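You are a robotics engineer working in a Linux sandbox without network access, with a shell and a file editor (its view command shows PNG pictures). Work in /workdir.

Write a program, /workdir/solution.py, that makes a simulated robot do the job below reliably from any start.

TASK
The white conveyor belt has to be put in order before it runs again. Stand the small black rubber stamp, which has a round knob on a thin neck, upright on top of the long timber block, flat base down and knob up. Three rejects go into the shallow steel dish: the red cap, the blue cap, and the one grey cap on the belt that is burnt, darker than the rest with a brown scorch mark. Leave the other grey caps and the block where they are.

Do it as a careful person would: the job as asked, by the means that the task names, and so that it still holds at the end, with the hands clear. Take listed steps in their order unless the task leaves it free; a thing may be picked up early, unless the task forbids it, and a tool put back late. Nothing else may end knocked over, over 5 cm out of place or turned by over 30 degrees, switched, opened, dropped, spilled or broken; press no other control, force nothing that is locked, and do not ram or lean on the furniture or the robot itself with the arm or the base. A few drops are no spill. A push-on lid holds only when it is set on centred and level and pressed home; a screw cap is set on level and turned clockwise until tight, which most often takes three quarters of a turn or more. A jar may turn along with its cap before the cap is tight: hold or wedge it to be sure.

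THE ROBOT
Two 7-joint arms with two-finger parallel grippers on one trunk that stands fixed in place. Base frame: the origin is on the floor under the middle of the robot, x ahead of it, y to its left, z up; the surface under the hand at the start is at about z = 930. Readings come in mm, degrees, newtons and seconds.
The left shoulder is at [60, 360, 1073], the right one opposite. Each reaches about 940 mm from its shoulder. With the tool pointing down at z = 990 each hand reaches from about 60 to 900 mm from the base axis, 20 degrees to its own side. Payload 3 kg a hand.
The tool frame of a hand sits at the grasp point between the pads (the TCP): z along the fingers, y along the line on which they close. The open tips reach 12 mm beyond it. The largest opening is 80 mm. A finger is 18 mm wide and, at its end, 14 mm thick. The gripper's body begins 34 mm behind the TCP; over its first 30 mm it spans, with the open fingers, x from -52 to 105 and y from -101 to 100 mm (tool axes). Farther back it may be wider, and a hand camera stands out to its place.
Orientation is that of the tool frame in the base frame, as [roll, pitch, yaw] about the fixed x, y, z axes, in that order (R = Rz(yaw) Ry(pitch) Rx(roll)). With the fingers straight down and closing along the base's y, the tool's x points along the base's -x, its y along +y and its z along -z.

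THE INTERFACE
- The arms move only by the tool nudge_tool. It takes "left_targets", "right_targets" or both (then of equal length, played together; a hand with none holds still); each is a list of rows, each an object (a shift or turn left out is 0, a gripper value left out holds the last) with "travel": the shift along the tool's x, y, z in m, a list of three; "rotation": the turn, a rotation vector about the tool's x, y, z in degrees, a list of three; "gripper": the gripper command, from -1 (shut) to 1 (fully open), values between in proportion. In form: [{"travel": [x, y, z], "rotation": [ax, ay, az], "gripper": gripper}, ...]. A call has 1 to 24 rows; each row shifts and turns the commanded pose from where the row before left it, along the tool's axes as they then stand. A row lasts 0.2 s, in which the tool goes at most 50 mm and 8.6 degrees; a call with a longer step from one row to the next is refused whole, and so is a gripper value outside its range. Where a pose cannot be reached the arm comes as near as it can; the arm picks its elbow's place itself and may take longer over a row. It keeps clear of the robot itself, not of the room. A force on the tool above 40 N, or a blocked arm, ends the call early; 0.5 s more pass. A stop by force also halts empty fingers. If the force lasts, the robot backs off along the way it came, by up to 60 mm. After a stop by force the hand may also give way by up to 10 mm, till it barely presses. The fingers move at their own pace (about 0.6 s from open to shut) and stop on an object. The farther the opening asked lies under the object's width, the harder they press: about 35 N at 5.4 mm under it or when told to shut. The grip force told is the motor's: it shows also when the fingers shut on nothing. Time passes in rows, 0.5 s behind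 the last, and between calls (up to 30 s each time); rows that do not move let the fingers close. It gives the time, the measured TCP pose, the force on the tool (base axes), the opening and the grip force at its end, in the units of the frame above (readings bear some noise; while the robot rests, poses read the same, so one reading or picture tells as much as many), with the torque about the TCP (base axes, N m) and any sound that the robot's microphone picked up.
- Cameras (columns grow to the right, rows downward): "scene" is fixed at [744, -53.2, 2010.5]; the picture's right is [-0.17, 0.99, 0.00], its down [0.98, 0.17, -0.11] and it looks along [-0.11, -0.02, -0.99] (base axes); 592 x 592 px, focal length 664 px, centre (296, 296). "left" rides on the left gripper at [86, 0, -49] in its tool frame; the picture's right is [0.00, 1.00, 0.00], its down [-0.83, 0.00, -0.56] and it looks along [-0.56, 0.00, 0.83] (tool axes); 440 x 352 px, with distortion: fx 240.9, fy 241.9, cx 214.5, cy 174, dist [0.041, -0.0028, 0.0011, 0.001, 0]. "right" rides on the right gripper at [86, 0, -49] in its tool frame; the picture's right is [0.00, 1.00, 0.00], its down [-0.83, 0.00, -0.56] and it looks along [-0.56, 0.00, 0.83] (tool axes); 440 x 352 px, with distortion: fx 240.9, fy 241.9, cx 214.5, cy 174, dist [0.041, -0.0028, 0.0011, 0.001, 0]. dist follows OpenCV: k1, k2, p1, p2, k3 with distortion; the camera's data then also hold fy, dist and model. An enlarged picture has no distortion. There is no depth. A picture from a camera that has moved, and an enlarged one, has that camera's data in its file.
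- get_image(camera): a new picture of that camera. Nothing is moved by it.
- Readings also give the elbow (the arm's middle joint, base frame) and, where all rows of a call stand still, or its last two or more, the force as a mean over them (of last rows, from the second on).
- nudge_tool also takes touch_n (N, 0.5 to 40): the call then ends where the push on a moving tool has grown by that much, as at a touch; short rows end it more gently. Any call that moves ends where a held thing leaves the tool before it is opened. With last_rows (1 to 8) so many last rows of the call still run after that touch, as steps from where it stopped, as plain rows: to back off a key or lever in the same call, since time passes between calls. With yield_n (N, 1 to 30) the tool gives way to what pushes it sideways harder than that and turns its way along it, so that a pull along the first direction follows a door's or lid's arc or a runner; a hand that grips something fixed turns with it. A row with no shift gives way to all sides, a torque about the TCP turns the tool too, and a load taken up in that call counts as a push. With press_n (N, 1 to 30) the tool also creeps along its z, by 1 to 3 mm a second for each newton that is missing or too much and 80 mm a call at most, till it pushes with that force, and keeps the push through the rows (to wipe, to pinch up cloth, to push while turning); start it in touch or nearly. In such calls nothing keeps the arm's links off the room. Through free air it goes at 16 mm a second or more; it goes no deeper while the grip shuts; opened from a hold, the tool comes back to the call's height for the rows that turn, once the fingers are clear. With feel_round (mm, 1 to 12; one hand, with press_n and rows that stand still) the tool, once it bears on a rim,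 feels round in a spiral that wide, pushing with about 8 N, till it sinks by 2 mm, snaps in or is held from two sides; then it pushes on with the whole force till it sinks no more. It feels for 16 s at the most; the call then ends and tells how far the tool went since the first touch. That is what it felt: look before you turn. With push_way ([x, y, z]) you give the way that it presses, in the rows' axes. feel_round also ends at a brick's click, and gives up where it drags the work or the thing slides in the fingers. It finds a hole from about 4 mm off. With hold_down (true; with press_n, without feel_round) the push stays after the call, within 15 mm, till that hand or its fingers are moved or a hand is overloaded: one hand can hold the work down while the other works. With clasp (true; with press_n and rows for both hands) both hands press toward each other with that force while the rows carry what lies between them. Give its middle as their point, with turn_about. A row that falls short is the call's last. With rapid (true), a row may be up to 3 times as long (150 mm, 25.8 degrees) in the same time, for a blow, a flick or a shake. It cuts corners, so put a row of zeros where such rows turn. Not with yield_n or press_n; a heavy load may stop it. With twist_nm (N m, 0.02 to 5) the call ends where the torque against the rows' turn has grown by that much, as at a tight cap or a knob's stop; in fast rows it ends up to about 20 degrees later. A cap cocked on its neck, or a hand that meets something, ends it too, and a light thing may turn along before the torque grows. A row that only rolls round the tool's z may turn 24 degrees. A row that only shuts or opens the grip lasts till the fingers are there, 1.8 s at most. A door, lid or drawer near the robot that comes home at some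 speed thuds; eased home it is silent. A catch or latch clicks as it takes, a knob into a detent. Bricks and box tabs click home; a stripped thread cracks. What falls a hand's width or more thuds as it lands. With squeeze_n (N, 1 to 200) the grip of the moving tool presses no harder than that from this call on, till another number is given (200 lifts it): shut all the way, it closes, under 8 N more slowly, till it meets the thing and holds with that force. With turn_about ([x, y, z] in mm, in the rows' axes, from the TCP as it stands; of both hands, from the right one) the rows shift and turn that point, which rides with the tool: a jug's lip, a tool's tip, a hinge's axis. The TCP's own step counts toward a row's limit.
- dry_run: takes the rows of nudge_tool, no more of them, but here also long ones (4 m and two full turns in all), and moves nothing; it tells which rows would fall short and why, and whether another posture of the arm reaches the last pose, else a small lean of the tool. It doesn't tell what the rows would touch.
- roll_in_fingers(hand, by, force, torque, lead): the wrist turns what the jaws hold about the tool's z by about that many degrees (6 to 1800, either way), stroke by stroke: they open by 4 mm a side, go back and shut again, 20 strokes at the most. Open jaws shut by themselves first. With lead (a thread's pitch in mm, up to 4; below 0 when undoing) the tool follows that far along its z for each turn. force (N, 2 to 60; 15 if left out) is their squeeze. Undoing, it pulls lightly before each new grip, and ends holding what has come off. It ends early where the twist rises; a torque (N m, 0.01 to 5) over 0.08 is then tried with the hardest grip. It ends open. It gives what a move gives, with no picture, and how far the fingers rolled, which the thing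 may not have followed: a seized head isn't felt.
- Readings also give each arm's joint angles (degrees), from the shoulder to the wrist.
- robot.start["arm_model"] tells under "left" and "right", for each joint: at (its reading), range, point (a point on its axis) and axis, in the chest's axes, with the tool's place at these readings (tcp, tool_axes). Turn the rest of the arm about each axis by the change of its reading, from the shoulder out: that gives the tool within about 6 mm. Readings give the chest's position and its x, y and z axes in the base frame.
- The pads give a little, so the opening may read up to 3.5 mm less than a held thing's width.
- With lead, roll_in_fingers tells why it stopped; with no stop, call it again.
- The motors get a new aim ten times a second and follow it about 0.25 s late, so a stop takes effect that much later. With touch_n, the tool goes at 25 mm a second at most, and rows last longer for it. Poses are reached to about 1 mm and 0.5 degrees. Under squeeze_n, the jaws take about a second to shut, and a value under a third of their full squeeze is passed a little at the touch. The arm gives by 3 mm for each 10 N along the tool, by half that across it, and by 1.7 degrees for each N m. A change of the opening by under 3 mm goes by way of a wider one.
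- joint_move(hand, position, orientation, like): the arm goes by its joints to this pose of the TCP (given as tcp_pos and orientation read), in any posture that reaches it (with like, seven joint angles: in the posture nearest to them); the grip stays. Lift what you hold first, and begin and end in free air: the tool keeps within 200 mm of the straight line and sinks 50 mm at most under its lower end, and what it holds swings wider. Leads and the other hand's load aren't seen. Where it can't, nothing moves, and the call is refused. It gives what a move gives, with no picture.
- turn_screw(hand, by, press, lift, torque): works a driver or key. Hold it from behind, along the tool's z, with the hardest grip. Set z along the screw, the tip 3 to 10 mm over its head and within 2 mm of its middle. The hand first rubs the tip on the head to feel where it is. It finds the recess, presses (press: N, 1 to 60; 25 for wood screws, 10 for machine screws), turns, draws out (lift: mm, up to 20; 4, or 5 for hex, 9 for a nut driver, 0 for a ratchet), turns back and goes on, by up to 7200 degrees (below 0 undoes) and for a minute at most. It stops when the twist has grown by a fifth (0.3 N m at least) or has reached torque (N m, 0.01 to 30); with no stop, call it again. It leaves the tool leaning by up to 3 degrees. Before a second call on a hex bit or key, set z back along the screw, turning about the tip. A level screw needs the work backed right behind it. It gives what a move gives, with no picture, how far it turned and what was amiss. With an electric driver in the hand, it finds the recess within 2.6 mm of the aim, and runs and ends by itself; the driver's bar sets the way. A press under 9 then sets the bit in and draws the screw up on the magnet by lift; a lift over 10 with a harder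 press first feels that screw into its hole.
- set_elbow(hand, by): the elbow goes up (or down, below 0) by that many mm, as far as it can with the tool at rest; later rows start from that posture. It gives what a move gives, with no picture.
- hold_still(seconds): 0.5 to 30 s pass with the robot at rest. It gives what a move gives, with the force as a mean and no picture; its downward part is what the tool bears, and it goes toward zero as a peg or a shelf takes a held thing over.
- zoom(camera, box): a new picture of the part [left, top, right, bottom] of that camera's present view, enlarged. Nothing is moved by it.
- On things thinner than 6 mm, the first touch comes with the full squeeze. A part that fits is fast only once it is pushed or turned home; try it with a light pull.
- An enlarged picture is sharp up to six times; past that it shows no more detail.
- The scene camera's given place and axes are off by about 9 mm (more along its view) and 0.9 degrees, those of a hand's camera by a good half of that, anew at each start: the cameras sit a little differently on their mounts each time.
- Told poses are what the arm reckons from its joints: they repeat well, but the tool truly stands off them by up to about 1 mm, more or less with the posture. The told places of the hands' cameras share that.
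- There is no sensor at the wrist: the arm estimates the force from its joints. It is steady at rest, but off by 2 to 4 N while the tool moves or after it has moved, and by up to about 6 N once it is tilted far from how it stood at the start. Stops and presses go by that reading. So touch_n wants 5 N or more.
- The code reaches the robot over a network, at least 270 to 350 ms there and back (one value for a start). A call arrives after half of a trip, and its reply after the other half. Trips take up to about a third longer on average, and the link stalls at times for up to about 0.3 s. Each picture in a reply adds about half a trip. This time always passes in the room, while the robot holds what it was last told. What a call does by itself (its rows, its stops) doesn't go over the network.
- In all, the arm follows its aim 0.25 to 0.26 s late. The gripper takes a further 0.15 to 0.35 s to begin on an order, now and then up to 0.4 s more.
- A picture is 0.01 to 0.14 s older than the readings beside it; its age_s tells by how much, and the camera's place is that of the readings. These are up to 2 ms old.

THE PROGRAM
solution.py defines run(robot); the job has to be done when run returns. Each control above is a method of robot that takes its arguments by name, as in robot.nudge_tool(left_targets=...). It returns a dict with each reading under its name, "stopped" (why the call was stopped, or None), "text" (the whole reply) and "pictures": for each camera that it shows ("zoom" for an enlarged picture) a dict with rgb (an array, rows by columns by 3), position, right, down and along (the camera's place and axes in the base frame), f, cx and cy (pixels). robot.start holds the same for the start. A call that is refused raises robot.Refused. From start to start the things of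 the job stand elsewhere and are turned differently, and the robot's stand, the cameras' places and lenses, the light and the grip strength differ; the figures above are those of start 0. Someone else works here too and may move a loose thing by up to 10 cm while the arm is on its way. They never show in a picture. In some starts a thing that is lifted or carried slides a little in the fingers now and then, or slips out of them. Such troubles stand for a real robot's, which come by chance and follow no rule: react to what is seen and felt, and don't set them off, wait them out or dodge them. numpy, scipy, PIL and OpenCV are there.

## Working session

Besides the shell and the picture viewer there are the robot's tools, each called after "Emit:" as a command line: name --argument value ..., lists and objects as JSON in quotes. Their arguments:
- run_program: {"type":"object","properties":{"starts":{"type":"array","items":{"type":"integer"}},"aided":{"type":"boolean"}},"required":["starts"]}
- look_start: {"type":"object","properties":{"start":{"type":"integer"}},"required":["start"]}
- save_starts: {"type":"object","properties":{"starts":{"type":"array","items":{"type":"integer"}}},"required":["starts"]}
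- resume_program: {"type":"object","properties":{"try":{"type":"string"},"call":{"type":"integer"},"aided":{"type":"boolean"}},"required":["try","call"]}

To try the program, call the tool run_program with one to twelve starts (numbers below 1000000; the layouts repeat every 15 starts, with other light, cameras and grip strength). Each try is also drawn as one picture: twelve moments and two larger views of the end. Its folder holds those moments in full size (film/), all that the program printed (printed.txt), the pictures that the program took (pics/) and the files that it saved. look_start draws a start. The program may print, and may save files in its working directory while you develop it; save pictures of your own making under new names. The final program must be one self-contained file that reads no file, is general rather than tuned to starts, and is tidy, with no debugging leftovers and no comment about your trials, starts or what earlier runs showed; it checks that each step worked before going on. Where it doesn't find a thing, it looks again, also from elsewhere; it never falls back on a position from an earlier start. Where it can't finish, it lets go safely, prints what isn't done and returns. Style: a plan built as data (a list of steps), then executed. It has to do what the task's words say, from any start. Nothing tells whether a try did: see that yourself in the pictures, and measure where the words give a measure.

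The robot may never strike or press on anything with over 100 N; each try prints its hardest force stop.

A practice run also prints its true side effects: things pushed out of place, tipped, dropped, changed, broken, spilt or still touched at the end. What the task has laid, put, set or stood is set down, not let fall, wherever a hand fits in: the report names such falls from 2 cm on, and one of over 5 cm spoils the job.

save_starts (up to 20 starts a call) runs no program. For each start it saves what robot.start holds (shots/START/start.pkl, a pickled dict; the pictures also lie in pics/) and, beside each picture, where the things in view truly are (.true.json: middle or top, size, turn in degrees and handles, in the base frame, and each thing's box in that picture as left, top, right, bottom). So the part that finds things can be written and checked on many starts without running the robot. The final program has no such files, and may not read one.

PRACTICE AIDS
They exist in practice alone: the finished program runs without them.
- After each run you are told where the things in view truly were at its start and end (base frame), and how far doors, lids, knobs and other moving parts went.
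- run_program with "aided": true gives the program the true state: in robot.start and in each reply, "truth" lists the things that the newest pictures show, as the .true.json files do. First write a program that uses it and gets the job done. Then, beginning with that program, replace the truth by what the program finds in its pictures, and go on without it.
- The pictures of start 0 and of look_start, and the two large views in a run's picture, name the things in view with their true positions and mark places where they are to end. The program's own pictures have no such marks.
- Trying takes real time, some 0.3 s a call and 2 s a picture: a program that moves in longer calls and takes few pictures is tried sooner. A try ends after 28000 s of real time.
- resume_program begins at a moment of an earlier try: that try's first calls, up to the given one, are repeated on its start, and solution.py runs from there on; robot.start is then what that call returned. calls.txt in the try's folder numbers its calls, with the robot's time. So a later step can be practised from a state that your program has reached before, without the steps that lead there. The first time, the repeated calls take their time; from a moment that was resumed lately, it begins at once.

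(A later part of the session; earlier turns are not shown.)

```bash
cd /workdir; ls; ls dev; wc -l dev/p*.py; cp -r dev /tmp/dev_023; ls runs | tail -20; cat runs/023_start40/log.txt | head -150
```

```text
dev
pics
runs
shots
solution.py
start0
__pycache__
build.py
ed.py
hook.py
mont.py
old_p6.txt
old_p7.txt
p1_geometry.py
p2_world.py
p3_vision.py
p4_rig.py
p5_plan.py
p6_rake.py
p7_job.py
pin.py
psim.py
ptest.py
py
rake_study.py
replay.py
resume.py
rs2.py
rs3.py
rs4.py
rs5.py
rt2.py
rtest.py
rtest_old.py
sdata.py
slips.py
study.py
top.py
util.py
vtest.py
   245 dev/p1_geometry.py
   126 dev/p2_world.py
   365 dev/p3_vision.py
   134 dev/p4_rig.py
   264 dev/p5_plan.py
   248 dev/p6_rake.py
   492 dev/p7_job.py
    16 dev/pin.py
    51 dev/psim.py
    32 dev/ptest.py
  1973 total
020_start61
020_start65
020_start70
020_start76
020_start80
020_start85
020_start95
021_start50
021_start80
021_start85
021_start95
022_start13
023_start31
023_start35
023_start40
023_start43
023_start46
023_start50
023_start80
023_start85
45:   spot burnt cap scene -
46:   spot burnt cap scene -
47:   spot burnt cap scene [ 818 -231  941] flat 0.71
47: stroke left way [-139. -249.] cost 17.2 slack 1 [241 285 139  90  61  12  97  32   2  -1] 45s
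47: stroke left way [-131. -224.] cost 15.0 slack 2 [240 260 130  89  49  15  97  26   2  -8] 44s
47: stroke right None None 23s
47: take burnt cap right belt 0.4
52:   spot burnt cap right [ 817 -235  941] flat 0.77
56:   held 38.2
61:   let go burnt cap [0.2 0.4 5.1] 38.2
65:   spot burnt cap right [623   7 941] flat 0.97
65: take dish left home 4.7
73:   spot dish left [ 619 -224  930] flat 0.82 yaw 0
77:   held 3.2
81:   rake {'touch_n': 12} False [2.9 0.5] [1.7, 2.2, -0.8]
84:   rake {'touch_n': 25} False [3.5 0.5] [1.1, 1.0, -4.5]
90:   rake {'touch_n': 12.0} False [0.9 0.4] [0.7, 0.0, -3.4]
91:   let go dish [-0.3 -0.   2.9] 2.9
98:   spot stamp scene [ 942 -110  945] lyin 0.91
98:   spot dish scene [ 624 -217  930] flat 0.55 yaw 0
98:   spot red cap scene [630  96 941] flat 1.00
98:   spot blue cap scene [604 352 941] flat 1.00
98:   spot burnt cap scene [622   9 941] flat 0.99
98: stroke right way [-211.  -23.] cost 1.9 slack 17 [-174  213 -197  100   11    6  117   36    9  -10] 9s
98: stroke right way [-223.   17.] cost 1.9 slack 24 [-184  223 -198  100   20    6  109   36    9  -10] 11s
98: stroke left way [-127. -202.] cost 7.9 slack 2 [238 239 197 100  94  12 236 -19   2  -4] 14s
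98: take dish right home 2.4
100:    [refused] joint_move it found no way there; nothing moved
100:    [refused] joint_move it found no way there; nothing moved
102: Trying to stand the stamp on the block: the right hand cannot go on: its aim is out of reach
102: stroke right way [-269.    7.] cost 2.6 slack 10 [-181  269 -200   98   19    6  123   33    9   -7] 12s
102: stroke right way [-213.   -6.] cost 1.9 slack 18 [-178  213 -196  100   14    6  118   36    9   -9] 11s
102: stroke left way [ -69. -123.] cost 9.8 slack 9 [241 141 103  84 100   5  99  29   5  -9] 18s
102: take dish right home 2.4
110:    [refused] joint_move it found no way there; nothing moved
110:    [refused] joint_move it found no way there; nothing moved
112: Trying to stand the stamp on the block: the right hand cannot go on: its aim is out of reach
112: stroke right way [-211.  -17.] cost 2.3 slack 27 [-175  212 -198   98   13    6  105   31    9    8] 19s
112: stroke right way [-214.  -17.] cost 2.2 slack 10 [-176  214 -195   98   10    6  123   35    9    0] 11s
112: stroke left way [ -65. -122.] cost 9.4 slack 9 [242 138 103  80 100   5  95  32   6 -10] 13s
112: take dish right home 2.3
120:    [refused] joint_move it found no way there; nothing moved
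123: Trying to stand the stamp on the block: the right hand cannot go on: its aim is out of reach
125: stroke right way [-211.  -14.] cost 2.0 slack 13 [-176  212 -198  100   14    6  120   36    9   -9] 10s
125: stroke right way [-207.  -20.] cost 1.8 slack 20 [-174  208 -197  100   12    6  114   36    9   -6] 10s
125: stroke left way [ -9. -53.] cost 10.5 slack 25 [261  54 104  68 100   5  78  35   9 -10] 13s
125: take dish right home 2.5
136: Trying to stand the stamp on the block: the right hand cannot go on: its aim is out of reach
136: stroke right way [-214.  -23.] cost 1.9 slack 17 [-174  215 -197  100   11    6  118   36    9   -9] 10s
136: stroke right way [-212.   -6.] cost 1.9 slack 22 [-178  212 -194  100   12    6  111   36    9   -8] 11s
136: stroke left way [ -7. -53.] cost 10.5 slack 27 [262  54 103  68 100   5  78  35   9 -10] 14s
136: take dish right home 2.4
140:   spot dish right [ 627 -223  930] flat 0.66 yaw 0
144:   held 2.5
149:   rake {'touch_n': 12} False [1.1 0.3] [-0.1, -1.8, 0.4]
150:   rake {'touch_n': 25} True [178.4   0.5] [-1.3, -2.2, 1.5]
150: Trying to stand the stamp on the block: the dish has slipped out of the fingers
156:   spot stamp right -
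160:   spot stamp scene [ 939 -108  945] lyin 0.90
164:   spot dish right -
168:   spot dish scene [1058 -173  930] flat 0.46 yaw 13
168: stroke right way [-225.   23.] cost 1.7 slack 15 [-186  226 -194   98   15    6  121   35    9    0] 11s
168: stroke right way [-207.  -13.] cost 1.5 slack 27 [-176  207 -197  100   11    6  109   36    9    0] 9s
168: stroke left way [-125. -202.] cost 7.4 slack 2 [238 237 196 100  92  13 238 -21   2  -1] 12s
168: Trying to stand the stamp on the block: no hand can take hold of the dish and bring it where it has to go
168: stroke right way [-205.  -19.] cost 1.4 slack 24 [-175  206 -197  100   11    6  114   36    9  -10] 9s
168: stroke right way [-206.  -15.] cost 1.5 slack 23 [-176  207 -197  100   11    6  114   36    9  -10] 10s
168: stroke left way [-130. -201.] cost 7.5 slack 2 [237 240 198 100  90  12 236 -19   2  -2] 12s
168: Trying to stand the stamp on the block: no hand can take hold of the dish and bring it where it has to go
168: Trying to leave the dish in its place: no hand can take hold of the dish and bring it where it has to go
168: Trying to leave the dish in its place: no hand can take hold of the dish and bring it where it has to go
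168: Trying to leave the dish in its place: no hand can take hold of the dish and bring it where it has to go
168: Trying to leave the dish in its place: no hand can take hold of the dish and bring it where it has to go
168: Trying to put the red cap into the dish: no hand can take hold of the red cap and bring it where it has to go
168: Trying to put the red cap into the dish: no hand can take hold of the red cap and bring it where it has to go
168: Trying to put the red cap into the dish: no hand can take hold of the red cap and bring it where it has to go
168: Trying to put the red cap into the dish: no hand can take hold of the red cap and bring it where it has to go
168: Trying to put the blue cap into the dish: no hand can take hold of the blue cap and bring it where it has to go
168: Trying to put the blue cap into the dish: no hand can take hold of the blue cap and bring it where it has to go
168: Trying to put the blue cap into the dish: no hand can take hold of the blue cap and bring it where it has to go
168: Trying to put the blue cap into the dish: no hand can take hold of the blue cap and bring it where it has to go
168: Trying to put the burnt cap into the dish: no hand can take hold of the burnt cap and bring it where it has to go
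168: Trying to put the burnt cap into the dish: no hand can take hold of the burnt cap and bring it where it has to go
168: Trying to put the burnt cap into the dish: no hand can take hold of the burnt cap and bring it where it has to go
168: Trying to put the burnt cap into the dish: no hand can take hold of the burnt cap and bring it where it has to go
170:   spot dish scene [1057 -174  930] flat 0.50 yaw 13
171:   spot stamp scene [ 939 -108  945] lyin 0.82
172:   spot red cap scene [630  96 941] flat 1.00
173:   spot blue cap scene [604 352 941] flat 1.00
174:   spot burnt cap scene [623  10 941] flat 0.91
174: stroke right way [-208.  -17.] cost 1.5 slack 19 [-175  209 -196  100   10    6  120   36    9   -8] 11s
174: stroke right way [-205.  -19.] cost 1.6 slack 23 [-175  205 -198   97   11    5  115   31    9   10] 9s
174: stroke left way [-127. -189.] cost 7.3 slack 2 [236 228 197 100  94  12 236 -20   2 -10] 12s
174: Trying to stand the stamp on the block: no hand can take hold of the dish and bring it where it has to go
174: stroke right way [-209.   -9.] cost 1.5 slack 24 [-178  210 -197  100   12    6  114   36    9  -10] 9s
174: stroke right way [-204.  -21.] cost 1.4 slack 24 [-174  205 -197  100   10    5  113   36    9    0] 10s
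174: stroke left way [-127. -191.] cost 7.4 slack 2 [236 230 198  99  94  11 236 -20   3  -1] 12s
174: Trying to stand the stamp on the block: no hand can take hold of the dish and bring it where it has to go
174: stroke right way [-211.  -13.] cost 2.3 slack 10 [-177  212 -193   99   43    6  114   31    9    7] 11s
174: stroke right way [-205.  -17.] cost 1.5 slack 19 [-175  206 -196  100   11    5  119   36    9   -1] 10s
174: stroke left way [ -72. -127.] cost 10.3 slack 7 [240 146 102  66 100  11 120  -7   9 -10] 13s
174: Trying to stand the stamp on the block: no hand can take hold of the dish and bring it where it has to go
174: stroke right way [-205.  -19.] cost 1.5 slack 24 [-175  206 -198   99   11    6  114   35    9   -8] 10s
174: stroke right way [-205.  -18.] cost 1.5 slack 23 [-175  206 -196  100   11    5  116   36    9   -6] 10s
174: stroke left way [-132. -197.] cost 7.4 slack 2 [236 237 198 100  95  13 237 -19   3   0] 12s
174: Trying to stand the stamp on the block: no hand can take hold of the dish and bring it where it has to go
174: Trying to leave the dish in its place: no hand can take hold of the dish and bring it where it has to go
174: Trying to leave the dish in its place: no hand can take hold of the dish and bring it where it has to go
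174: Trying to leave the dish in its place: no hand can take hold of the dish and bring it where it has to go
174: Trying to leave the dish in its place: no hand can take hold of the dish and bring it where it has to go
174: Trying to put the red cap into the dish: no hand can take hold of the red cap and bring it where it has to go
174: Trying to put the red cap into the dish: no hand can take hold of the red cap and bring it where it has to go
174: Trying to put the red cap into the dish: no hand can take hold of the red cap and bring it where it has to go
174: Trying to put the red cap into the dish: no hand can take hold of the red cap and bring it where it has to go
174: Trying to put the blue cap into the dish: no hand can take hold of the blue cap and bring it where it has to go
174: Trying to put the blue cap into the dish: no hand can take hold of the blue cap and bring it where it has to go
174: Trying to put the blue cap into the dish: no hand can take hold of the blue cap and bring it where it has to go
174: Trying to put the blue cap into the dish: no hand can take hold of the blue cap and bring it where it has to go
174: Trying to put the burnt cap into the dish: no hand can take hold of the burnt cap and bring it where it has to go
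174: Trying to put the burnt cap into the dish: no hand can take hold of the burnt cap and bring it where it has to go
174: Trying to put the burnt cap into the dish: no hand can take hold of the burnt cap and bring it where it has to go
174: Trying to put the burnt cap into the dish: no hand can take hold of the burnt cap and bring it where it has to go
174: Not done: stand the stamp on the block; leave the dish in its place; put the red cap into the dish; put the blue cap into the dish; put the burnt cap into the dish
174: real 1138 s
```

```bash
cd /workdir/dev; cat p1_geometry.py p2_world.py
```

```text
"""Tidy the conveyor: stand the stamp on the block and put the three reject caps into the dish.

Lengths are in mm and poses are 4x4 matrices in the base frame, unless a name says otherwise.
"""
import warnings
from contextlib import suppress
from dataclasses import dataclass, replace
from itertools import chain, islice, product

import cv2
import numpy as np
from scipy.optimize import least_squares
from scipy.spatial.transform import Rotation

HANDS = ("left", "right")
X, Y, Z = np.eye(3)

BELT_Z = 930.0
GUARD_HEIGHT, RAIL_HEIGHT = 135.0, 30.0
BLOCK_SIZE = np.array([280.0, 70.0, 90.0])
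BLOCK_TOP = BELT_Z + BLOCK_SIZE[2]
CAP_RADIUS, CAP_MOUTH, CAP_HEIGHT = 19.5, 10.5, 23.0
DISH_RADIUS, DISH_HEIGHT, DISH_FLARE = 74.0, 42.0, 17.0
DISH_PROFILE = ((0.0, 45.0), (11.0, 66.0), (26.0, 70.0), (42.0, 75.0))
DISH_FLOOR_RADIUS, DISH_FLOOR = 63.5, BELT_Z + 15.0
STAMP_BASE = np.array([62.0, 30.0, 20.0])
STAMP_PROFILE = ((20.0, 8.5), (36.0, 7.0), (58.0, 15.0), (70.5, 14.7), (78.0, 9.0))
KNOB_HEIGHT, KNOB_RADIUS = 63.0, 15.0
FULL_OPENING = 80.0


# ---------------------------------------------------------------- geometry

def unit(v):
    v = np.asarray(v, float)
    return v / np.linalg.norm(v, axis=-1, keepdims=True)


def shift(v):
    v = np.asarray(v, float)
    pose = np.tile(np.eye(4), v.shape[:-1] + (1, 1))
    pose[..., :3, 3] = v
    return pose


def turn(axis, degrees):
    vector = np.radians(np.asarray(degrees, float))[..., None] * unit(axis)
    pose = np.tile(np.eye(4), vector.shape[:-1] + (1, 1))
    matrices = Rotation.from_rotvec(vector.reshape(-1, 3)).as_matrix()
    pose[..., :3, :3] = matrices.reshape(vector.shape[:-1] + (3, 3))
    return pose


def apply(pose, points):
    """Points (n, 3) carried by one pose or by a stack of poses."""
    return points @ np.swapaxes(pose[..., :3, :3], -1, -2) + pose[..., None, :3, 3]


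def rotation_vector(matrix):
    return Rotation.from_matrix(matrix[..., :3, :3]).as_rotvec(degrees=True)


def bearing(v):
    return np.degrees(np.arctan2(v[..., 1], v[..., 0]))


def gap(a, b):
    """Distance and angle between two poses."""
    return np.linalg.norm(a[:3, 3] - b[:3, 3]), np.linalg.norm(rotation_vector(a[:3, :3].T @ b[:3, :3]))


def twist(pose):
    """A pose's turn about the vertical, once it has toppled back to level by the shortest way."""
    return np.degrees(np.arctan2(pose[1, 0] - pose[0, 1], pose[0, 0] + pose[1, 1]))


def partway(a, b, shares):
    """Poses at these shares of the straight way from a to b."""
    poses = shift(a[:3, 3] + np.outer(shares, b[:3, 3] - a[:3, 3]))
    spin = rotation_vector(a[:3, :3].T @ b[:3, :3])
    poses[:, :3, :3] = a[:3, :3] @ Rotation.from_rotvec(np.outer(shares, spin), degrees=True).as_matrix()
    return poses


def between(a, b, step_mm, step_degrees):
    """Poses, a step apart, on the straight way from a (left out) to b."""
    distance, angle = gap(a, b)
    count = max(1, int(np.ceil(max(distance / step_mm, angle / step_degrees))))
    return partway(a, b, np.arange(1, count + 1) / count)


def grid(*values):
    """All combinations of the values, one array for each."""
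    return [a.ravel() for a in np.meshgrid(*[np.asarray(v, float) for v in values], indexing="ij")]


def corners(low, high):
    return np.array(list(product(*zip(low, high))), float)


def box_skin(low, high, step):
    """Points spread over the faces of a box."""
    axes = [np.linspace(a, b, int(np.ceil((b - a) / step)) + 1) for a, b in zip(low, high)]
    points = np.column_stack(grid(*axes))
    return points[(np.isclose(points, low) | np.isclose(points, high)).any(axis=1)]


def ring(radius, z, count=24):
    angle = np.arange(count) * 2 * np.pi / count
    return np.column_stack([radius * np.cos(angle), radius * np.sin(angle), np.full(count, z)])


def balls(points, radius=0.0):
    points = np.asarray(points, float)
    return np.column_stack([points, np.broadcast_to(radius, len(points))])


def carry(pose, spheres):
    """Spheres (n, 4) carried by one pose or by a stack of poses."""
    centres = apply(pose, spheres[:, :3])
    return np.concatenate([centres, np.broadcast_to(spheres[:, 3:], centres.shape[:-1] + (1,))], axis=-1)


def lowest(spheres):
    return (spheres[..., 2] - spheres[..., 3]).min(axis=-1)


def box_distance(points, low, high):
    over = np.maximum(np.asarray(low) - points, points - np.asarray(high))
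    return np.linalg.norm(np.maximum(over, 0), axis=-1) + np.minimum(over.max(axis=-1), 0)


# ---------------------------------------------------------------- the robot's body

DOWN = turn(X, 180)
HAND_BOXES = (((-14, -96, -104), (14, 96, -40), 6.0),
              ((-50, -15, -78), (-20, 15, -45), 2.0),
              ((30, -3, -95), (70, 3, -78), 4.0),
              ((-22, -85, -142), (22, 92, -118), 8.0))
HAND_BALLS = np.vstack([balls(box_skin(low, high, 15), radius) for low, high, radius in HAND_BOXES]
                       + [balls([[94, -4, -66], [94, 4, -66]], 19.0), balls(ring(38, -116, 12), 7.0),
                          balls([[0, 0, z] for z in (-150, -180, -210, -230)], 46.0)])
WRIST_BALL = balls([[0, 0, -210]], 110.0)


def finger_boxes(opening):
    half = opening / 2
    boxes = [((-9, half, -8), (9, half + 14, 12)), ((-10, half + 7, -21), (10, half + 21, -8)),
             ((-10, half + 12, -34), (10, half + 26, -21))]
    return boxes + [((x0, -y1, z0), (x1, -y0, z1)) for (x0, y0, z0), (x1, y1, z1) in boxes]


def finger_balls(opening):
    return balls(np.vstack([box_skin(low, high, 10) for low, high in finger_boxes(opening)]))


class Arm:
    """Kinematics of one arm, from the model that the robot tells."""

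    def __init__(self, hand, start):
        model = start["arm_model"][hand]
        chest = shift(start["chest position"])
        chest[:3, :3] = np.array(start["chest axes"]).T
        self.side = 1.0 if hand == "left" else -1.0
        self.home = np.array(model["at"])
        self.low, self.high = np.array(model["range"]).T
        self.points = apply(chest, np.array(model["point"]))
        self.axes = unit(np.array(model["axis"]) @ chest[:3, :3].T)
        tool = shift(model["tcp"])
        tool[:3, :3] = Rotation.from_matrix(np.array(model["tool_axes"]).T).as_matrix()
        self.tool = chest @ tool
        self.shoulder, wrist = self.points[1], self.points[5]
        self.span = np.linalg.norm(self.points[3] - self.shoulder) + np.linalg.norm(wrist - self.points[3])
        seen_from_tool = apply(np.linalg.inv(self.tool), wrist[None])[0]
        self.wrist_aside, self.wrist_behind = np.hypot(*seen_from_tool[:2]), -seen_from_tool[2]

    def forward(self, joints):
        """Tool poses, and the joints' points and axes, for a stack of joint angles."""
        frame = np.tile(np.eye(4), (len(joints), 1, 1))
        points, axes = [], []
        for point, axis, angle in zip(self.points, self.axes, (joints - self.home).T):
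            points.append(frame[:, :3, :3] @ point + frame[:, :3, 3])
            axes.append(frame[:, :3, :3] @ axis)
            step = turn(axis, angle)
            step[:, :3, 3] = point - step[:, :3, :3] @ point
            frame = frame @ step
        return frame @ self.tool, np.stack(points, 1), np.stack(axes, 1)

    def slack(self, poses):
        """How much farther the arm could stretch than these tool poses ask."""
        to_wrist = poses[..., :3, 3] - self.wrist_behind * poses[..., :3, 2] - self.shoulder
        along = (to_wrist * poses[..., :3, 2]).sum(-1)
        aside = np.sqrt(np.maximum((to_wrist ** 2).sum(-1) - along ** 2, 0))
        return self.span - np.hypot(along, aside - self.wrist_aside)

    def wrist_freedom(self, poses):
        """About how many degrees the last joint has left when the arm stretches out to these tool poses."""
        roll = self.side * bearing(apply(np.linalg.inv(poses), self.shoulder[None])[..., 0, :])
        return (self.high[6] - self.low[6]) / 2 - np.abs((roll - (self.low[6] + self.high[6]) / 2 + 180) % 360 - 180)

    def seed(self, poses):
        """An elbow-up posture that faces each pose, with the last joint turned its way."""
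        away = poses[:, :3, 3] - self.shoulder
        joints = np.tile([0.0, 25, 0, 85, 0, 65, 0], (len(poses), 1))
        joints[:, 0] = bearing(away) * np.sign(self.axes[0, 2])
        tools, _, axes = self.forward(joints)
        wanted = poses[:, :3, 0] + np.cross(np.cross(poses[:, :3, 2], tools[:, :3, 2]), poses[:, :3, 0])
        spin = np.degrees(np.arctan2((np.cross(tools[:, :3, 0], wanted) * axes[:, 6]).sum(1),
                                     (tools[:, :3, 0] * wanted).sum(1)))
        middle = (self.low[6] + self.high[6]) / 2
        joints[:, 6] = (spin - middle + 180) % 360 - 180 + middle
        return joints

    def solve(self, poses, joints=None, rounds=60):
        """Joint angles for a stack of poses, and which of them are reached."""
        joints = self.seed(poses) if joints is None else np.array(np.broadcast_to(joints, (len(poses), 7)))
        lever = 200.0
        for _ in range(rounds):
            tools, points, axes = self.forward(joints)
            spin = rotation_vector(poses[:, :3, :3] @ np.swapaxes(tools[:, :3, :3], 1, 2))
            error = np.hstack([poses[:, :3, 3] - tools[:, :3, 3], lever * np.radians(spin)])
            size = np.linalg.norm(error, axis=1)
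            if size.max(initial=0) < 0.05:
                break
            rows = np.concatenate([np.cross(axes, tools[:, None, :3, 3] - points), lever * axes], axis=2)
            damping = (4.0 + 12.0 * size)[:, None, None] * np.eye(6)
            step = rows @ np.linalg.solve(np.swapaxes(rows, 1, 2) @ rows + damping, error[..., None])
            joints = np.clip(joints + np.clip(np.degrees(step[..., 0]), -20, 20), self.low + 2, self.high - 2)
        return joints, size < 0.5

    def freedom(self, joints):
        """Degrees left before the first joint meets its stop."""
        return np.minimum(joints - self.low, self.high - joints).min(axis=-1)

    def link_balls(self, joints):
        """Spheres that cover the arm from the shoulder to the wrist."""
        _, points, axes = self.forward(joints)
        shoulder, upper, elbow, wrist = points[:, 1], points[:, 2], points[:, 3], points[:, 5]
        along = axes[:, 4] * np.sign(((wrist - elbow) * axes[:, 4]).sum(1, keepdims=True))
        parts = [(shoulder + (upper - shoulder) * share, 66) for share in (0.0, 0.25, 0.5, 0.75, 1.0)]
        parts += [(elbow + axes[:, 3] * aside, 66) for aside in (-45, 45)]
        parts += [(wrist - along * back, 60) for back in (260, 320, 380)]
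        parts += [(wrist - along * back + axes[:, 5] * aside, 64)
                  for back in (0, 65, 130, 195) for aside in (-60, 0, 60)]
        return np.stack([balls(centres, radius) for centres, radius in parts], axis=1)
from p1_geometry import *


# ---------------------------------------------------------------- the things on the belt

def bevelled(low, high, bevel):
    return np.vstack([corners(np.add(low, bevel * (1 - axis)), np.subtract(high, bevel * (1 - axis)))
                      for axis in np.eye(3)])


BLOCK_BOX = (BLOCK_SIZE * [-0.5, -0.5, 0], BLOCK_SIZE * [0.5, 0.5, 1])
BASE_BOX = (STAMP_BASE * [-0.5, -0.5, 0], STAMP_BASE * [0.5, 0.5, 1])
STAMP_RINGS = [ring(radius, z, 16) for z, radius in STAMP_PROFILE]

# Each shape is a list of convex parts, given by their corner points.
SHAPES = {
    "block": [bevelled(*BLOCK_BOX, 1.5)],
    "stamp": [bevelled(BASE_BOX[0] + 4 * Z, BASE_BOX[1], 2.0), corners((-29, -13, 0), (29, 13, 4)),
              np.vstack(STAMP_RINGS[:2]), np.vstack(STAMP_RINGS[1:])],
    "cap": [np.vstack([ring(19.1, -5.0), ring(19.1, -3.0)]), np.vstack([ring(14.5, -3.0), ring(13.0, 11.0)])],
    "dish": [np.vstack([ring(radius, z, int(0.6 * radius)) for z, radius in DISH_PROFILE])],
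}

# The ways in which a shape can rest on a level surface.
RESTS = {
    "block": {"flat": np.eye(4)},
    "stamp": {"lying": shift([0, 27, 15]) @ turn(X, 90),
              "standing": np.eye(4),
              "propped": shift([-33, 0, 31]) @ turn(Y, 106)},
    "cap": {"flat": shift(11.3 * Z)},
    "dish": {"flat": np.eye(4)},
}


def stamp_distance(points):
    heights, radii = np.array(STAMP_PROFILE).T
    aside = np.hypot(points[..., 0], points[..., 1]) - np.interp(points[..., 2], heights, radii)
    section = np.stack([aside, points[..., 2]], axis=-1)
    return np.minimum(box_distance(points, *BASE_BOX), box_distance(section, (-99, heights[0]), (0, heights[-1])))


def cap_distance(points):
    section = np.stack([np.hypot(points[..., 0], points[..., 1]), points[..., 2]], axis=-1)
    return np.minimum(box_distance(section, (-99, -12), (CAP_RADIUS, 0)), box_distance(section, (-99, 0), (15, 13)))


def dish_distance(points):
    section = np.stack([np.hypot(points[..., 0], points[..., 1]) - DISH_FLOOR_RADIUS, points[..., 2]], axis=-1)
    wall = np.array([DISH_RADIUS - DISH_FLOOR_RADIUS, DISH_HEIGHT])
    share = np.clip(section @ wall / (wall @ wall), 0, 1)
    return np.linalg.norm(section - share[..., None] * wall, axis=-1) - 2


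DISTANCES = {"block": lambda points: box_distance(points, *BLOCK_BOX), "stamp": stamp_distance,
             "cap": cap_distance, "dish": dish_distance}
SPREAD = {"block": (145.0, 90.0), "stamp": (85.0, 80.0), "cap": (20.0, 15.0), "dish": (76.0, 42.0)}
HEEDED = 60.0
REJECTS = ("red cap", "blue cap", "burnt cap")


def shape_of(name):
    return name.split()[-1]


@dataclass
class Thing:
    shape: str
    pose: np.ndarray
    rest: str = "flat"
    floor: float = BELT_Z
    quality: float = 0.0
    outline: np.ndarray = None

    @property
    def place(self):
        return self.pose[:3, 3]

    def distance(self, points):
        return DISTANCES[self.shape]((points - self.place) @ self.pose[:3, :3])


def apart(a, b):
    return np.linalg.norm(a.place - b.place)


class World:
    """What is known of the belt and of the things on it."""

    def __init__(self):
        self.things = {}
        self.greys = []
        self.dish_home = None
        self.low, self.high = np.array([300.0, -900.0]), np.array([1400.0, 600.0])

    def on_belt(self, place, margin=0.0):
        return np.all((place[..., :2] > self.low + margin) & (place[..., :2] < self.high - margin), axis=-1)

    def in_dish(self, place):
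        dish = self.things.get("dish")
        return dish is not None and np.linalg.norm((place - dish.place)[:2]) < DISH_FLOOR_RADIUS

    def hidden(self, points, eyes, margin=2.0):
        """Whether the block stands between each point and its eye."""
        points, eyes = np.broadcast_arrays(points, eyes)
        if "block" not in self.things:
            return np.zeros(len(points), bool)
        way = points[:, None] + unit(eyes - points)[:, None] * np.arange(4 * margin, 300, 5)[:, None]
        return self.things["block"].distance(way).min(axis=1) < margin

    def clearance(self, spheres, skip=(), floor_slack=0.0, guard=GUARD_HEIGHT):
        """The least gap between each set of spheres (..., n, 4) and all that stands about.

        Whatever lies beyond the belt's edges counts as a guard of the given height. The gap to the
        belt itself is told as floor_slack wider than it is.
        """
        x, y, z, radii = spheres.reshape(-1, 4).T
        inside = np.min([x - self.low[0], self.high[0] - x, y - self.low[1], self.high[1] - y], axis=0)
        least = np.minimum(z - BELT_Z + floor_slack, np.maximum(inside, z - BELT_Z - guard)) - radii
        for thing in [thing for name, thing in self.things.items() if name not in skip] + self.greys:
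            (width, height), place = SPREAD[thing.shape], thing.place
            near = np.flatnonzero(np.abs(y - place[1]) - radii < width + HEEDED)
            beyond = np.maximum(np.abs(x[near] - place[0]) - width, z[near] - place[2] - height)
            near = near[beyond - radii[near] < HEEDED]
            gaps = thing.distance(np.column_stack([x[near], y[near], z[near]])) - radii[near]
            least[near] = np.minimum(least[near], gaps)
        return least.reshape(spheres.shape[:-1]).min(axis=-1)
```

```bash
cd /workdir/dev; cat p4_rig.py p5_plan.py
```

```text
from p3_vision import *


# ---------------------------------------------------------------- the robot's controls

FREE_PACE, CARRY_PACE, SLOW_PACE, FINE_PACE = (45.0, 8.0), (28.0, 6.0), (5.0, 4.0), (1.5, 2.0)
ROWS_A_CALL = 24
LOAD_BALL = balls([[0, 0, 10]], 60.0)


class Mishap(Exception):
    """Something went otherwise than planned, so that it is time to look and plan again."""
    weight = 1


class DeadEnd(Mishap):
    """Looking or planning has come to nothing."""
    weight = 4


class Hindrance(Mishap):
    """A hand could not get to a pose."""
    weight = 2

    def __init__(self, hand, pose, reason):
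        super().__init__(f"the {hand} hand cannot go on: {reason}")
        self.hand, self.pose = hand, pose


class Rig:
    """The robot's controls, in terms of poses."""

    def __init__(self, robot):
        self.robot, self.reading = robot, robot.start
        self.arms = {hand: Arm(hand, robot.start) for hand in HANDS}
        self.mounts = {camera: np.zeros(6) for camera in MOUNT_DOUBT}
        self.frames = {camera: np.shape(picture["rgb"])[1::-1] for camera, picture in robot.start["pictures"].items()}

    def pose(self, hand):
        pose = shift(self.reading[hand + "_tcp_pos"])
        pose[:3, :3] = Rotation.from_euler("xyz", self.reading[hand + "_orientation"], degrees=True).as_matrix()
        return pose

    def joints(self, hand):
        return np.array(self.reading[hand + "_joint angles"])

    def opening(self, hand):
        return self.reading[hand + "_width"]

    @property
    def stopped(self):
        return self.reading["stopped"]

    def rows(self, hand, poses):
        stops = np.concatenate([self.pose(hand)[None], poses])
        return [{"travel": (step[:3, 3] / 1000).tolist(), "rotation": rotation_vector(step).tolist()}
                for step in np.linalg.inv(stops[:-1]) @ stops[1:]]

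    def nudge(self, hand, rows, **options):
        self.reading = self.robot.nudge_tool(**{hand + "_targets": rows}, **options)
        return self.stopped

    def reaches(self, hand, poses):
        """Whether the arm can go straight from pose to pose."""
        try:
            return "fall short" not in self.robot.dry_run(**{hand + "_targets": self.rows(hand, poses)})["text"]
        except self.robot.Refused:
            return False

    def feel(self, hand, goal, pace, **options):
        """Go straight toward the goal, and tell what stopped the hand, if anything did."""
        rows = self.rows(hand, between(self.pose(hand), goal, *pace))
        for first in range(0, len(rows), ROWS_A_CALL):
            if self.nudge(hand, rows[first:first + ROWS_A_CALL], **options):
                break
        return self.stopped

    def check_stop(self, hand, goal):
        if self.stopped and "left the tool" in self.stopped:
            raise Mishap(f"the {hand} hand has lost what it held")
        if self.stopped:
            raise Hindrance(hand, goal, self.stopped)

    def glide(self, hand, goal, pace=FREE_PACE, **options):
        """Go straight to the goal."""
        if max(gap(self.pose(hand), goal)) < 2:
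            return
        self.feel(hand, goal, pace, **options)
        self.check_stop(hand, goal)
        distance, angle = gap(self.pose(hand), goal)
        if distance > 12 or angle > 6:
            raise Hindrance(hand, goal, "its aim is out of reach")

    def swing(self, hand, goal, joints):
        """Go by the joints, through free air, to the goal in the given posture, or else to a place just short of it."""
        with warnings.catch_warnings():
            warnings.simplefilter("ignore")
            angles = Rotation.from_matrix(goal[:3, :3]).as_euler("xyz", degrees=True)
        inward = unit((self.arms[hand].shoulder - goal[:3, 3]) * [1, 1, 0])
        for short in (0, 10, 25, 45, 70):
            with suppress(self.robot.Refused):
                self.reading = self.robot.joint_move(hand=hand, position=(goal[:3, 3] + short * inward).tolist(),
                                                     orientation=angles.tolist(), like=joints.tolist())
                self.check_stop(hand, goal)
                return True
        return False

    def grip(self, hand, opening, **options):
        """Send the fingers to an opening, and tell where they end."""
        self.nudge(hand, [{"gripper": 2 * opening / FULL_OPENING - 1}, {}, {}], **options)
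        return self.opening(hand)

    def look(self, camera, box=None):
        if box is None:
            picture = self.robot.get_image(camera=camera)["pictures"][camera]
        else:
            picture = self.robot.zoom(camera=camera, box=box)["pictures"]["zoom"]
        spheres, fingers = [], []
        for hand in HANDS:
            pose, opening = self.pose(hand), self.opening(hand)
            if hand == camera:
                fingers = [apply(pose, corners(np.subtract(low, 4), np.add(high, 4)))
                           for low, high in finger_boxes(opening)]
            else:
                spheres += [self.arms[hand].link_balls(self.joints(hand)[None])[0],
                            carry(pose, np.vstack([HAND_BALLS, finger_balls(opening), LOAD_BALL]))]
        return View(camera, picture, self.mounts[camera], np.vstack(spheres), fingers)

    def enlarge(self, view, place, field):
        """An enlarged picture, field mm high, of a place that the camera's present view shows."""
        frame = np.array(self.frames[view.camera])
        size = frame * np.clip(field * view.scale(place) / frame[1], 1 / 6, 1)
        corner = np.clip(view.project(place) - size / 2, 0, frame - size)
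        return self.look(view.camera, np.r_[corner, corner + size].astype(int).tolist())
from p4_rig import *


# ---------------------------------------------------------------- planning

HOVER, LIFT, FLOOR_GAP, PAD_END, PINCH_DEPTH = 70.0, 30.0, 2.5, 12.0, 9.0
OPENINGS = {"stamp": 42.0, "cap": 54.0, "dish": 30.0}
RELEASE_OPENINGS = {"stamp": 44.0, "cap": 48.0, "dish": 24.0}
RELAY_COST = 3.0
ELBOW_ROOM = {"stamp": 60.0, "cap": 60.0, "dish": 100.0}
BENDS = (0.0, 0.2, -0.2, 0.45, -0.45)
SAFE_LEVEL, SWING = BELT_Z + 230, 50.0
STAMP_ROOM = ((-110, -25, BLOCK_SIZE[2]), (110, 25, BLOCK_SIZE[2] + 80))
HANDY_SPOT = np.array([570.0, 0.0, BELT_Z])
CAMERA_PLACE, CAMERA_SLANT = np.array([86.0, 0.0, -49.0]), 34.2


def lack(value, least, plenty):
    """A cost: none from plenty on, 1 at least, and endless under that."""
    return np.where(value < least, np.inf, (np.maximum(plenty - value, 0) / (plenty - least)) ** 2)


def hand_pose(place, heading, lean):
    """A hand that points down and leans toward the heading, which is also the way that its camera looks."""
    return shift(place) @ turn(Z, heading) @ turn(Y, -np.asarray(lean, float)) @ turn(Y, 180)


def backed(poses, distance=HOVER):
    return poses @ shift(-distance * Z)


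def lifted(poses, height=LIFT):
    return shift(height * Z) @ poses


def wall_pinch(around, side, slant, depth=PINCH_DEPTH):
    """Tool poses, in the dish's frame, that pinch its wall; the slant is a lean along the rim."""
    wall = shift([DISH_RADIUS - 1, 0, DISH_HEIGHT]) @ turn(Y, DISH_FLARE) @ DOWN @ shift(np.multiply.outer(depth, Z))
    return turn(Z, around) @ wall @ turn(Z, 90 * side) @ turn(Y, slant)


def skin_balls(shape):
    return balls(np.vstack(SHAPES[shape]))


@dataclass
class Move:
    """How one hand takes a thing, and in what pose it leaves it at the goal."""
    hand: str
    goal: str
    grasp: np.ndarray
    rest: np.ndarray
    cost: float


class Planner:
    def __init__(self, arms, world):
        self.arms, self.world = arms, world
        self.hindered = {hand: [] for hand in arms}
        self.reserved = np.empty((0, 3))

    def shunned(self, hand, poses):
        """A cost for poses like those at which the hand has been hindered."""
        costs = np.zeros(len(poses))
        for pose in self.hindered[hand]:
            near = np.linalg.norm(poses[:, :3, 3] - pose[:3, 3], axis=1) < 2 * HOVER
            costs += 4 * near * (np.linalg.norm(rotation_vector(pose[:3, :3].T @ poses[:, :3, :3]), axis=1) < 30)
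        return costs

    def strain(self, hand, poses, costs, opening, held=None):
        """Add to the costs how tight each pose is for the hand and the arm; also gives the postures."""
        arm, clearance = self.arms[hand], self.world.clearance
        joints = np.zeros((len(poses), 7))
        slack = np.min([arm.slack(stage) for stage in (poses, backed(poses), lifted(poses))], axis=0)
        costs = costs + 2 * lack(slack, 3, 40) + self.shunned(hand, poses)
        fingers = finger_balls(opening)
        whole = np.vstack([HAND_BALLS, fingers])
        tests = (lambda at: 3 * lack(clearance(carry(at, fingers), [held], floor_slack=30), 1.5, 14),
                 lambda at: 3 * lack(clearance(carry(at, HAND_BALLS), [held]), 3, 22),
                 lambda at: lack(clearance(carry(backed(at, HOVER / 2), whole), [held]), 3, 10))
        for test in tests:
            alive = np.isfinite(costs)
            if alive.any():
                costs[alive] += test(poses[alive])
        alive = np.isfinite(costs)
        if alive.any():
            joints[alive], more = self.postures(hand, poses[alive])
            costs[alive] += more
        return costs, joints

    def postures(self, hand, poses):
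        """The arm's postures for tool poses, and how tight each is for its joints and links."""
        arm = self.arms[hand]
        joints, reached = arm.solve(poses)
        links = arm.link_balls(joints)
        return joints, (np.where(reached, 0, np.inf) + lack(arm.freedom(joints), 6, 30)
                        + lack(self.world.clearance(links, guard=RAIL_HEIGHT), 0, 30)
                        + lack(self.world.clearance(links[:, 3:]), -20, 30).clip(max=1) * 2)

    @staticmethod
    def grasps(thing):
        """Tool poses that take hold of a thing, their costs, and a label that is the same for like holds."""
        if thing.shape == "stamp":
            spin, lean, flip = grid(np.arange(0, 360, 5), np.arange(-48, 79, 6), [0, 180])
            poses = thing.pose @ shift(KNOB_HEIGHT * Z) @ turn(Z, spin) @ turn(Y, 90 + lean) @ turn(Z, flip)
            costs = 6 * poses[:, 2, 1] ** 2 + lack(-poses[:, 2, 2], 0.15, 0.5) + ((lean - 22) / 50) ** 2
            labels = lean + flip
        elif thing.shape == "dish":
            around, side, slant = grid(np.arange(0, 360, 10), [-1, 1], [-30, -15, 0, 15, 30])
            return thing.pose @ wall_pinch(around, side, slant), (slant / 30) ** 2, around // 30 + 12 * side
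        else:
            heading, labels = grid(np.arange(0, 360, 10), np.arange(-42, 43, 7))
            poses, costs = hand_pose(np.tile(thing.place, (len(heading), 1)), heading, labels), (labels / 30) ** 2
        wide = OPENINGS[thing.shape] / 2 + 14
        tips = apply(poses, corners((-9, -wide, PAD_END), (9, wide, PAD_END)))
        rise = np.maximum(thing.floor + FLOOR_GAP - tips[..., 2].min(axis=1), 0)
        upward = poses[:, 2, :3] * [1, 0, 1]
        offset = upward * (rise / np.maximum((upward ** 2).sum(axis=1), 1e-3))[:, None]
        return poses @ shift(offset), costs + 2 * lack(PAD_END + offset[:, 2], 3, 9), labels

    def holds(self, name):
        """The feasible holds on a thing as (cost, hand, tool pose, posture), the best first."""
        thing = self.world.things[name]
        poses, costs, labels = self.grasps(thing)
        options = []
        for hand in HANDS:
            totals, joints = self.strain(hand, poses, costs, OPENINGS[thing.shape], name)
            bests = {np.where(labels == label, totals, np.inf).argmin() for label in np.unique(labels)}
            options += [(totals[best], hand, poses[best], joints[best]) for best in bests if np.isfinite(totals[best])]
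        return sorted(options, key=lambda option: option[0])

    def lies_past_block(self, name):
        """Whether the arm that fetches a thing would pass where the stamp is to stand."""
        for _, hand, grasp, joints in self.holds(name)[:1]:
            arm = np.vstack([self.arms[hand].link_balls(joints[None])[0], carry(grasp, HAND_BALLS)])
            arm = carry(np.linalg.inv(self.world.things["block"].pose), arm)
            return bool((box_distance(arm[:, :3], *STAMP_ROOM) - arm[:, 3]).min() < 20)
        return False

    def spots_on_block(self):
        """Upright poses along the block's top, and their costs."""
        along, yaw = grid(np.arange(-90, 91, 30), np.arange(0, 360, 10))
        poses = self.world.things["block"].pose @ shift(np.outer(along, X) + BLOCK_SIZE[2] * Z) @ turn(Z, yaw)
        return poses, (along / 80) ** 2 + 1.5 * np.sin(np.radians(yaw)) ** 2

    def spots_in_dish(self, name):
        """Three places side by side, none toward the belt's nearest edge; failing those, any other or on top."""
        world, dish = self.world, self.world.things["dish"].place
        edge = (180, 270, 0, 90)[np.argmin(np.r_[dish[:2] - world.low, world.high - dish[:2]])]
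        places = np.vstack([ring(32, 0, 12), ring(20, 0, 6), ring(20, CAP_HEIGHT, 6)])
        places = apply(shift([*dish[:2], DISH_FLOOR]) @ turn(Z, edge + 60), places)
        costs = np.r_[3.0 * (np.arange(12) % 4 > 0), np.full(6, 4.0), np.full(6, 12.0)]
        for other in set(REJECTS) & set(world.things) - {name}:
            room = np.linalg.norm((places[:18] - world.things[other].place)[:, :2], axis=1)
            costs[:18] += lack(room, 2 * CAP_RADIUS, 50)
        spot, yaw = grid(np.arange(len(places)), np.arange(0, 360, 20))
        return shift(places[spot.astype(int)]) @ turn(Z, yaw), costs[spot.astype(int)]

    def spots_on_belt(self, name):
        """Free places that both hands reach with ease, clear of the reserved ones and of the dish's home."""
        world, least = self.world, ELBOW_ROOM[shape_of(name)]
        places = HANDY_SPOT + np.column_stack(grid(np.arange(-100, 151, 50), np.arange(-200, 201, 50), [0]))
        kept = [*self.reserved, *([] if name == "dish" or world.dish_home is None else [world.dish_home[:3, 3]])]
        room = np.min([world.clearance(balls(places + 20 * Z)[:, None], [name], floor_slack=999),
                       *(np.linalg.norm(places - place, axis=1) - DISH_RADIUS for place in kept)], axis=0)
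        costs = ((places - HANDY_SPOT) ** 2).sum(axis=1) / 150 ** 2 + 4 * lack(room, least, least + 80)
        best, yaw = grid(np.argsort(costs)[:10], np.arange(0, 360, 20))
        return shift(places[best.astype(int)]) @ turn(Z, yaw), costs[best.astype(int)]

    def spots_at_home(self):
        """The dish's poses in its own place, if that is free; the less turned the better."""
        yaw, home = np.arange(-180, 180, 10), self.world.dish_home
        room = self.world.clearance(balls([home[:3, 3] + 20 * Z], DISH_RADIUS)[None], ["dish"], 999, guard=-999)[0]
        return home @ turn(Z, yaw), (yaw / 20) ** 2 + lack(room, -5, 0)

    def rests(self, name, goal):
        """Poses in which a thing may be left at the goal, and their costs."""
        if goal in ("block", "home"):
            return self.spots_on_block() if goal == "block" else self.spots_at_home()
        thing = self.world.things[name]
        spots, costs = self.spots_in_dish(name) if goal == "dish" else self.spots_on_belt(name)
        return spots @ shift(-thing.place * [1, 1, 0] - thing.floor * Z) @ thing.pose, costs

    def release(self, name, rests, hand, hold, joints):
        """The best tool pose for letting go in one of the rests, and its cost; hold is the thing's pose in the tool."""
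        poses = rests[0] @ np.linalg.inv(hold)
        costs, postures = self.strain(hand, poses, rests[1], RELEASE_OPENINGS[shape_of(name)], name)
        costs += (np.abs(postures - joints).max(axis=1) / 150) ** 2
        return poses[costs.argmin()], costs.min()

    def move(self, name, goal):
        """The best way to bring a thing to the goal in one go, or None."""
        rests, best = self.rests(name, goal), None
        for cost, hand, grasp, joints in self.holds(name):
            if best is None or cost + rests[1].min() < best.cost:
                hold = np.linalg.inv(grasp) @ self.world.things[name].pose
                release, more = self.release(name, rests, hand, hold, joints)
                if cost + more < (np.inf if best is None else best.cost):
                    best = Move(hand, goal, grasp, release @ hold, cost + more)
        return best

    def next_move(self, name, goal):
        """The move to the goal or, where two moves are much the easier, to a handier place on the belt; or None."""
        direct = self.move(name, goal)
        relay = None if direct and direct.cost < RELAY_COST else self.move(name, "belt")
        if relay is None:
            return direct
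        thing = self.world.things[name]
        self.world.things[name] = replace(thing, pose=relay.rest, floor=BELT_Z)
        onward = self.move(name, goal)
        self.world.things[name] = thing
        if onward and (direct is None or relay.cost + onward.cost + RELAY_COST < direct.cost):
            return relay
        return direct

    def raised(self, hand, pose, rise):
        """The pose lifted by so much, and drawn in as far as the arm's length asks."""
        arm = self.arms[hand]
        if rise <= 0:
            return pose
        inward = unit((arm.shoulder - pose[:3, 3]) * [1, 1, 0])
        options = shift(np.outer(np.arange(0, 400, 5), inward) + rise * Z) @ pose
        return options[np.argmax(arm.slack(options) > min(20, arm.slack(pose)))]

    def aloft(self, hand, pose, spheres):
        """The pose raised till the spheres and the wrist stand above everything on the belt."""
        return self.raised(hand, pose, SAFE_LEVEL - lowest(carry(pose, np.vstack([spheres, WRIST_BALL]))))

    def routes(self, hand, start, goal, spheres, skip):
        """Clear ways of straight legs from start to goal, the lowest first; some bend round what stands between."""
        wanted = min(20, self.world.clearance(carry(np.array([start, goal]), spheres), skip).min() - 1)
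        aside = np.cross(Z, goal[:3, 3] - start[:3, 3])
        for height, bend in product(np.arange(min(start[2, 3], goal[2, 3]), BELT_Z + 400, 25), BENDS):
            first, last = (self.raised(hand, end, height - end[2, 3]) for end in (start, goal))
            middle = shift(bend * aside) @ partway(first, last, [0.5])[0] if bend else last
            if bend and (np.linalg.norm(aside) < 160 or self.arms[hand].slack(middle) < 10):
                continue
            stops = [start, first, middle, last, goal]
            legs = [(a, b) for a, b in zip(stops, stops[1:]) if a is not b]
            way = np.concatenate([between(a, b, 15, 6) for a, b in legs])
            if self.world.clearance(carry(way, spheres), skip).min() > wanted:
                yield np.array([b for _, b in legs])

    def flight(self, hand, joints, goal, spheres):
        """Poses and postures, a short swing apart, that lead aloft from a posture to a place over the goal."""
        arm, over = self.arms[hand], self.aloft(hand, goal, spheres)
        last = arm.solve(over[None], arm.solve(goal[None])[0])[0][0]
        way = np.linspace(joints, last, 2 + int(np.abs(last - joints).max() / SWING))[1:]
        poses = np.array([*(self.aloft(hand, pose, spheres) for pose in arm.forward(way)[0][:-1]), over])
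        return poses, arm.solve(poses, way)[0]

    def viewpoints(self, place, distance):
        """Hands and poses from which a hand's camera sees a place, each from another side, the best first."""
        far, slant, heading = grid(distance * np.array([1, 1.3, 1.7]), [10, 25, 40, 55], np.arange(0, 360, 15))
        poses = (hand_pose(np.tile(place, (len(far), 1)), heading, slant - CAMERA_SLANT)
                 @ shift(-CAMERA_PLACE - np.outer(far, turn(Y, -CAMERA_SLANT)[:3, 2])))
        room = self.world.clearance(carry(poses, np.vstack([HAND_BALLS, finger_balls(FULL_OPENING)])))
        costs = (slant / 35) ** 2 + 2 * (far / distance - 1) + lack(room, 30, 60)
        costs[self.world.hidden(place, apply(poses, CAMERA_PLACE[None])[:, 0], 4)] = np.inf
        totals = np.array([self.strain(hand, poses, costs, FULL_OPENING)[0] for hand in HANDS])
        while np.isfinite(totals.min()):
            hand, best = np.unravel_index(totals.argmin(), totals.shape)
            yield HANDS[hand], poses[best]
            totals[:, np.cos(np.radians(heading - heading[best])) > 0.4] = np.inf
```

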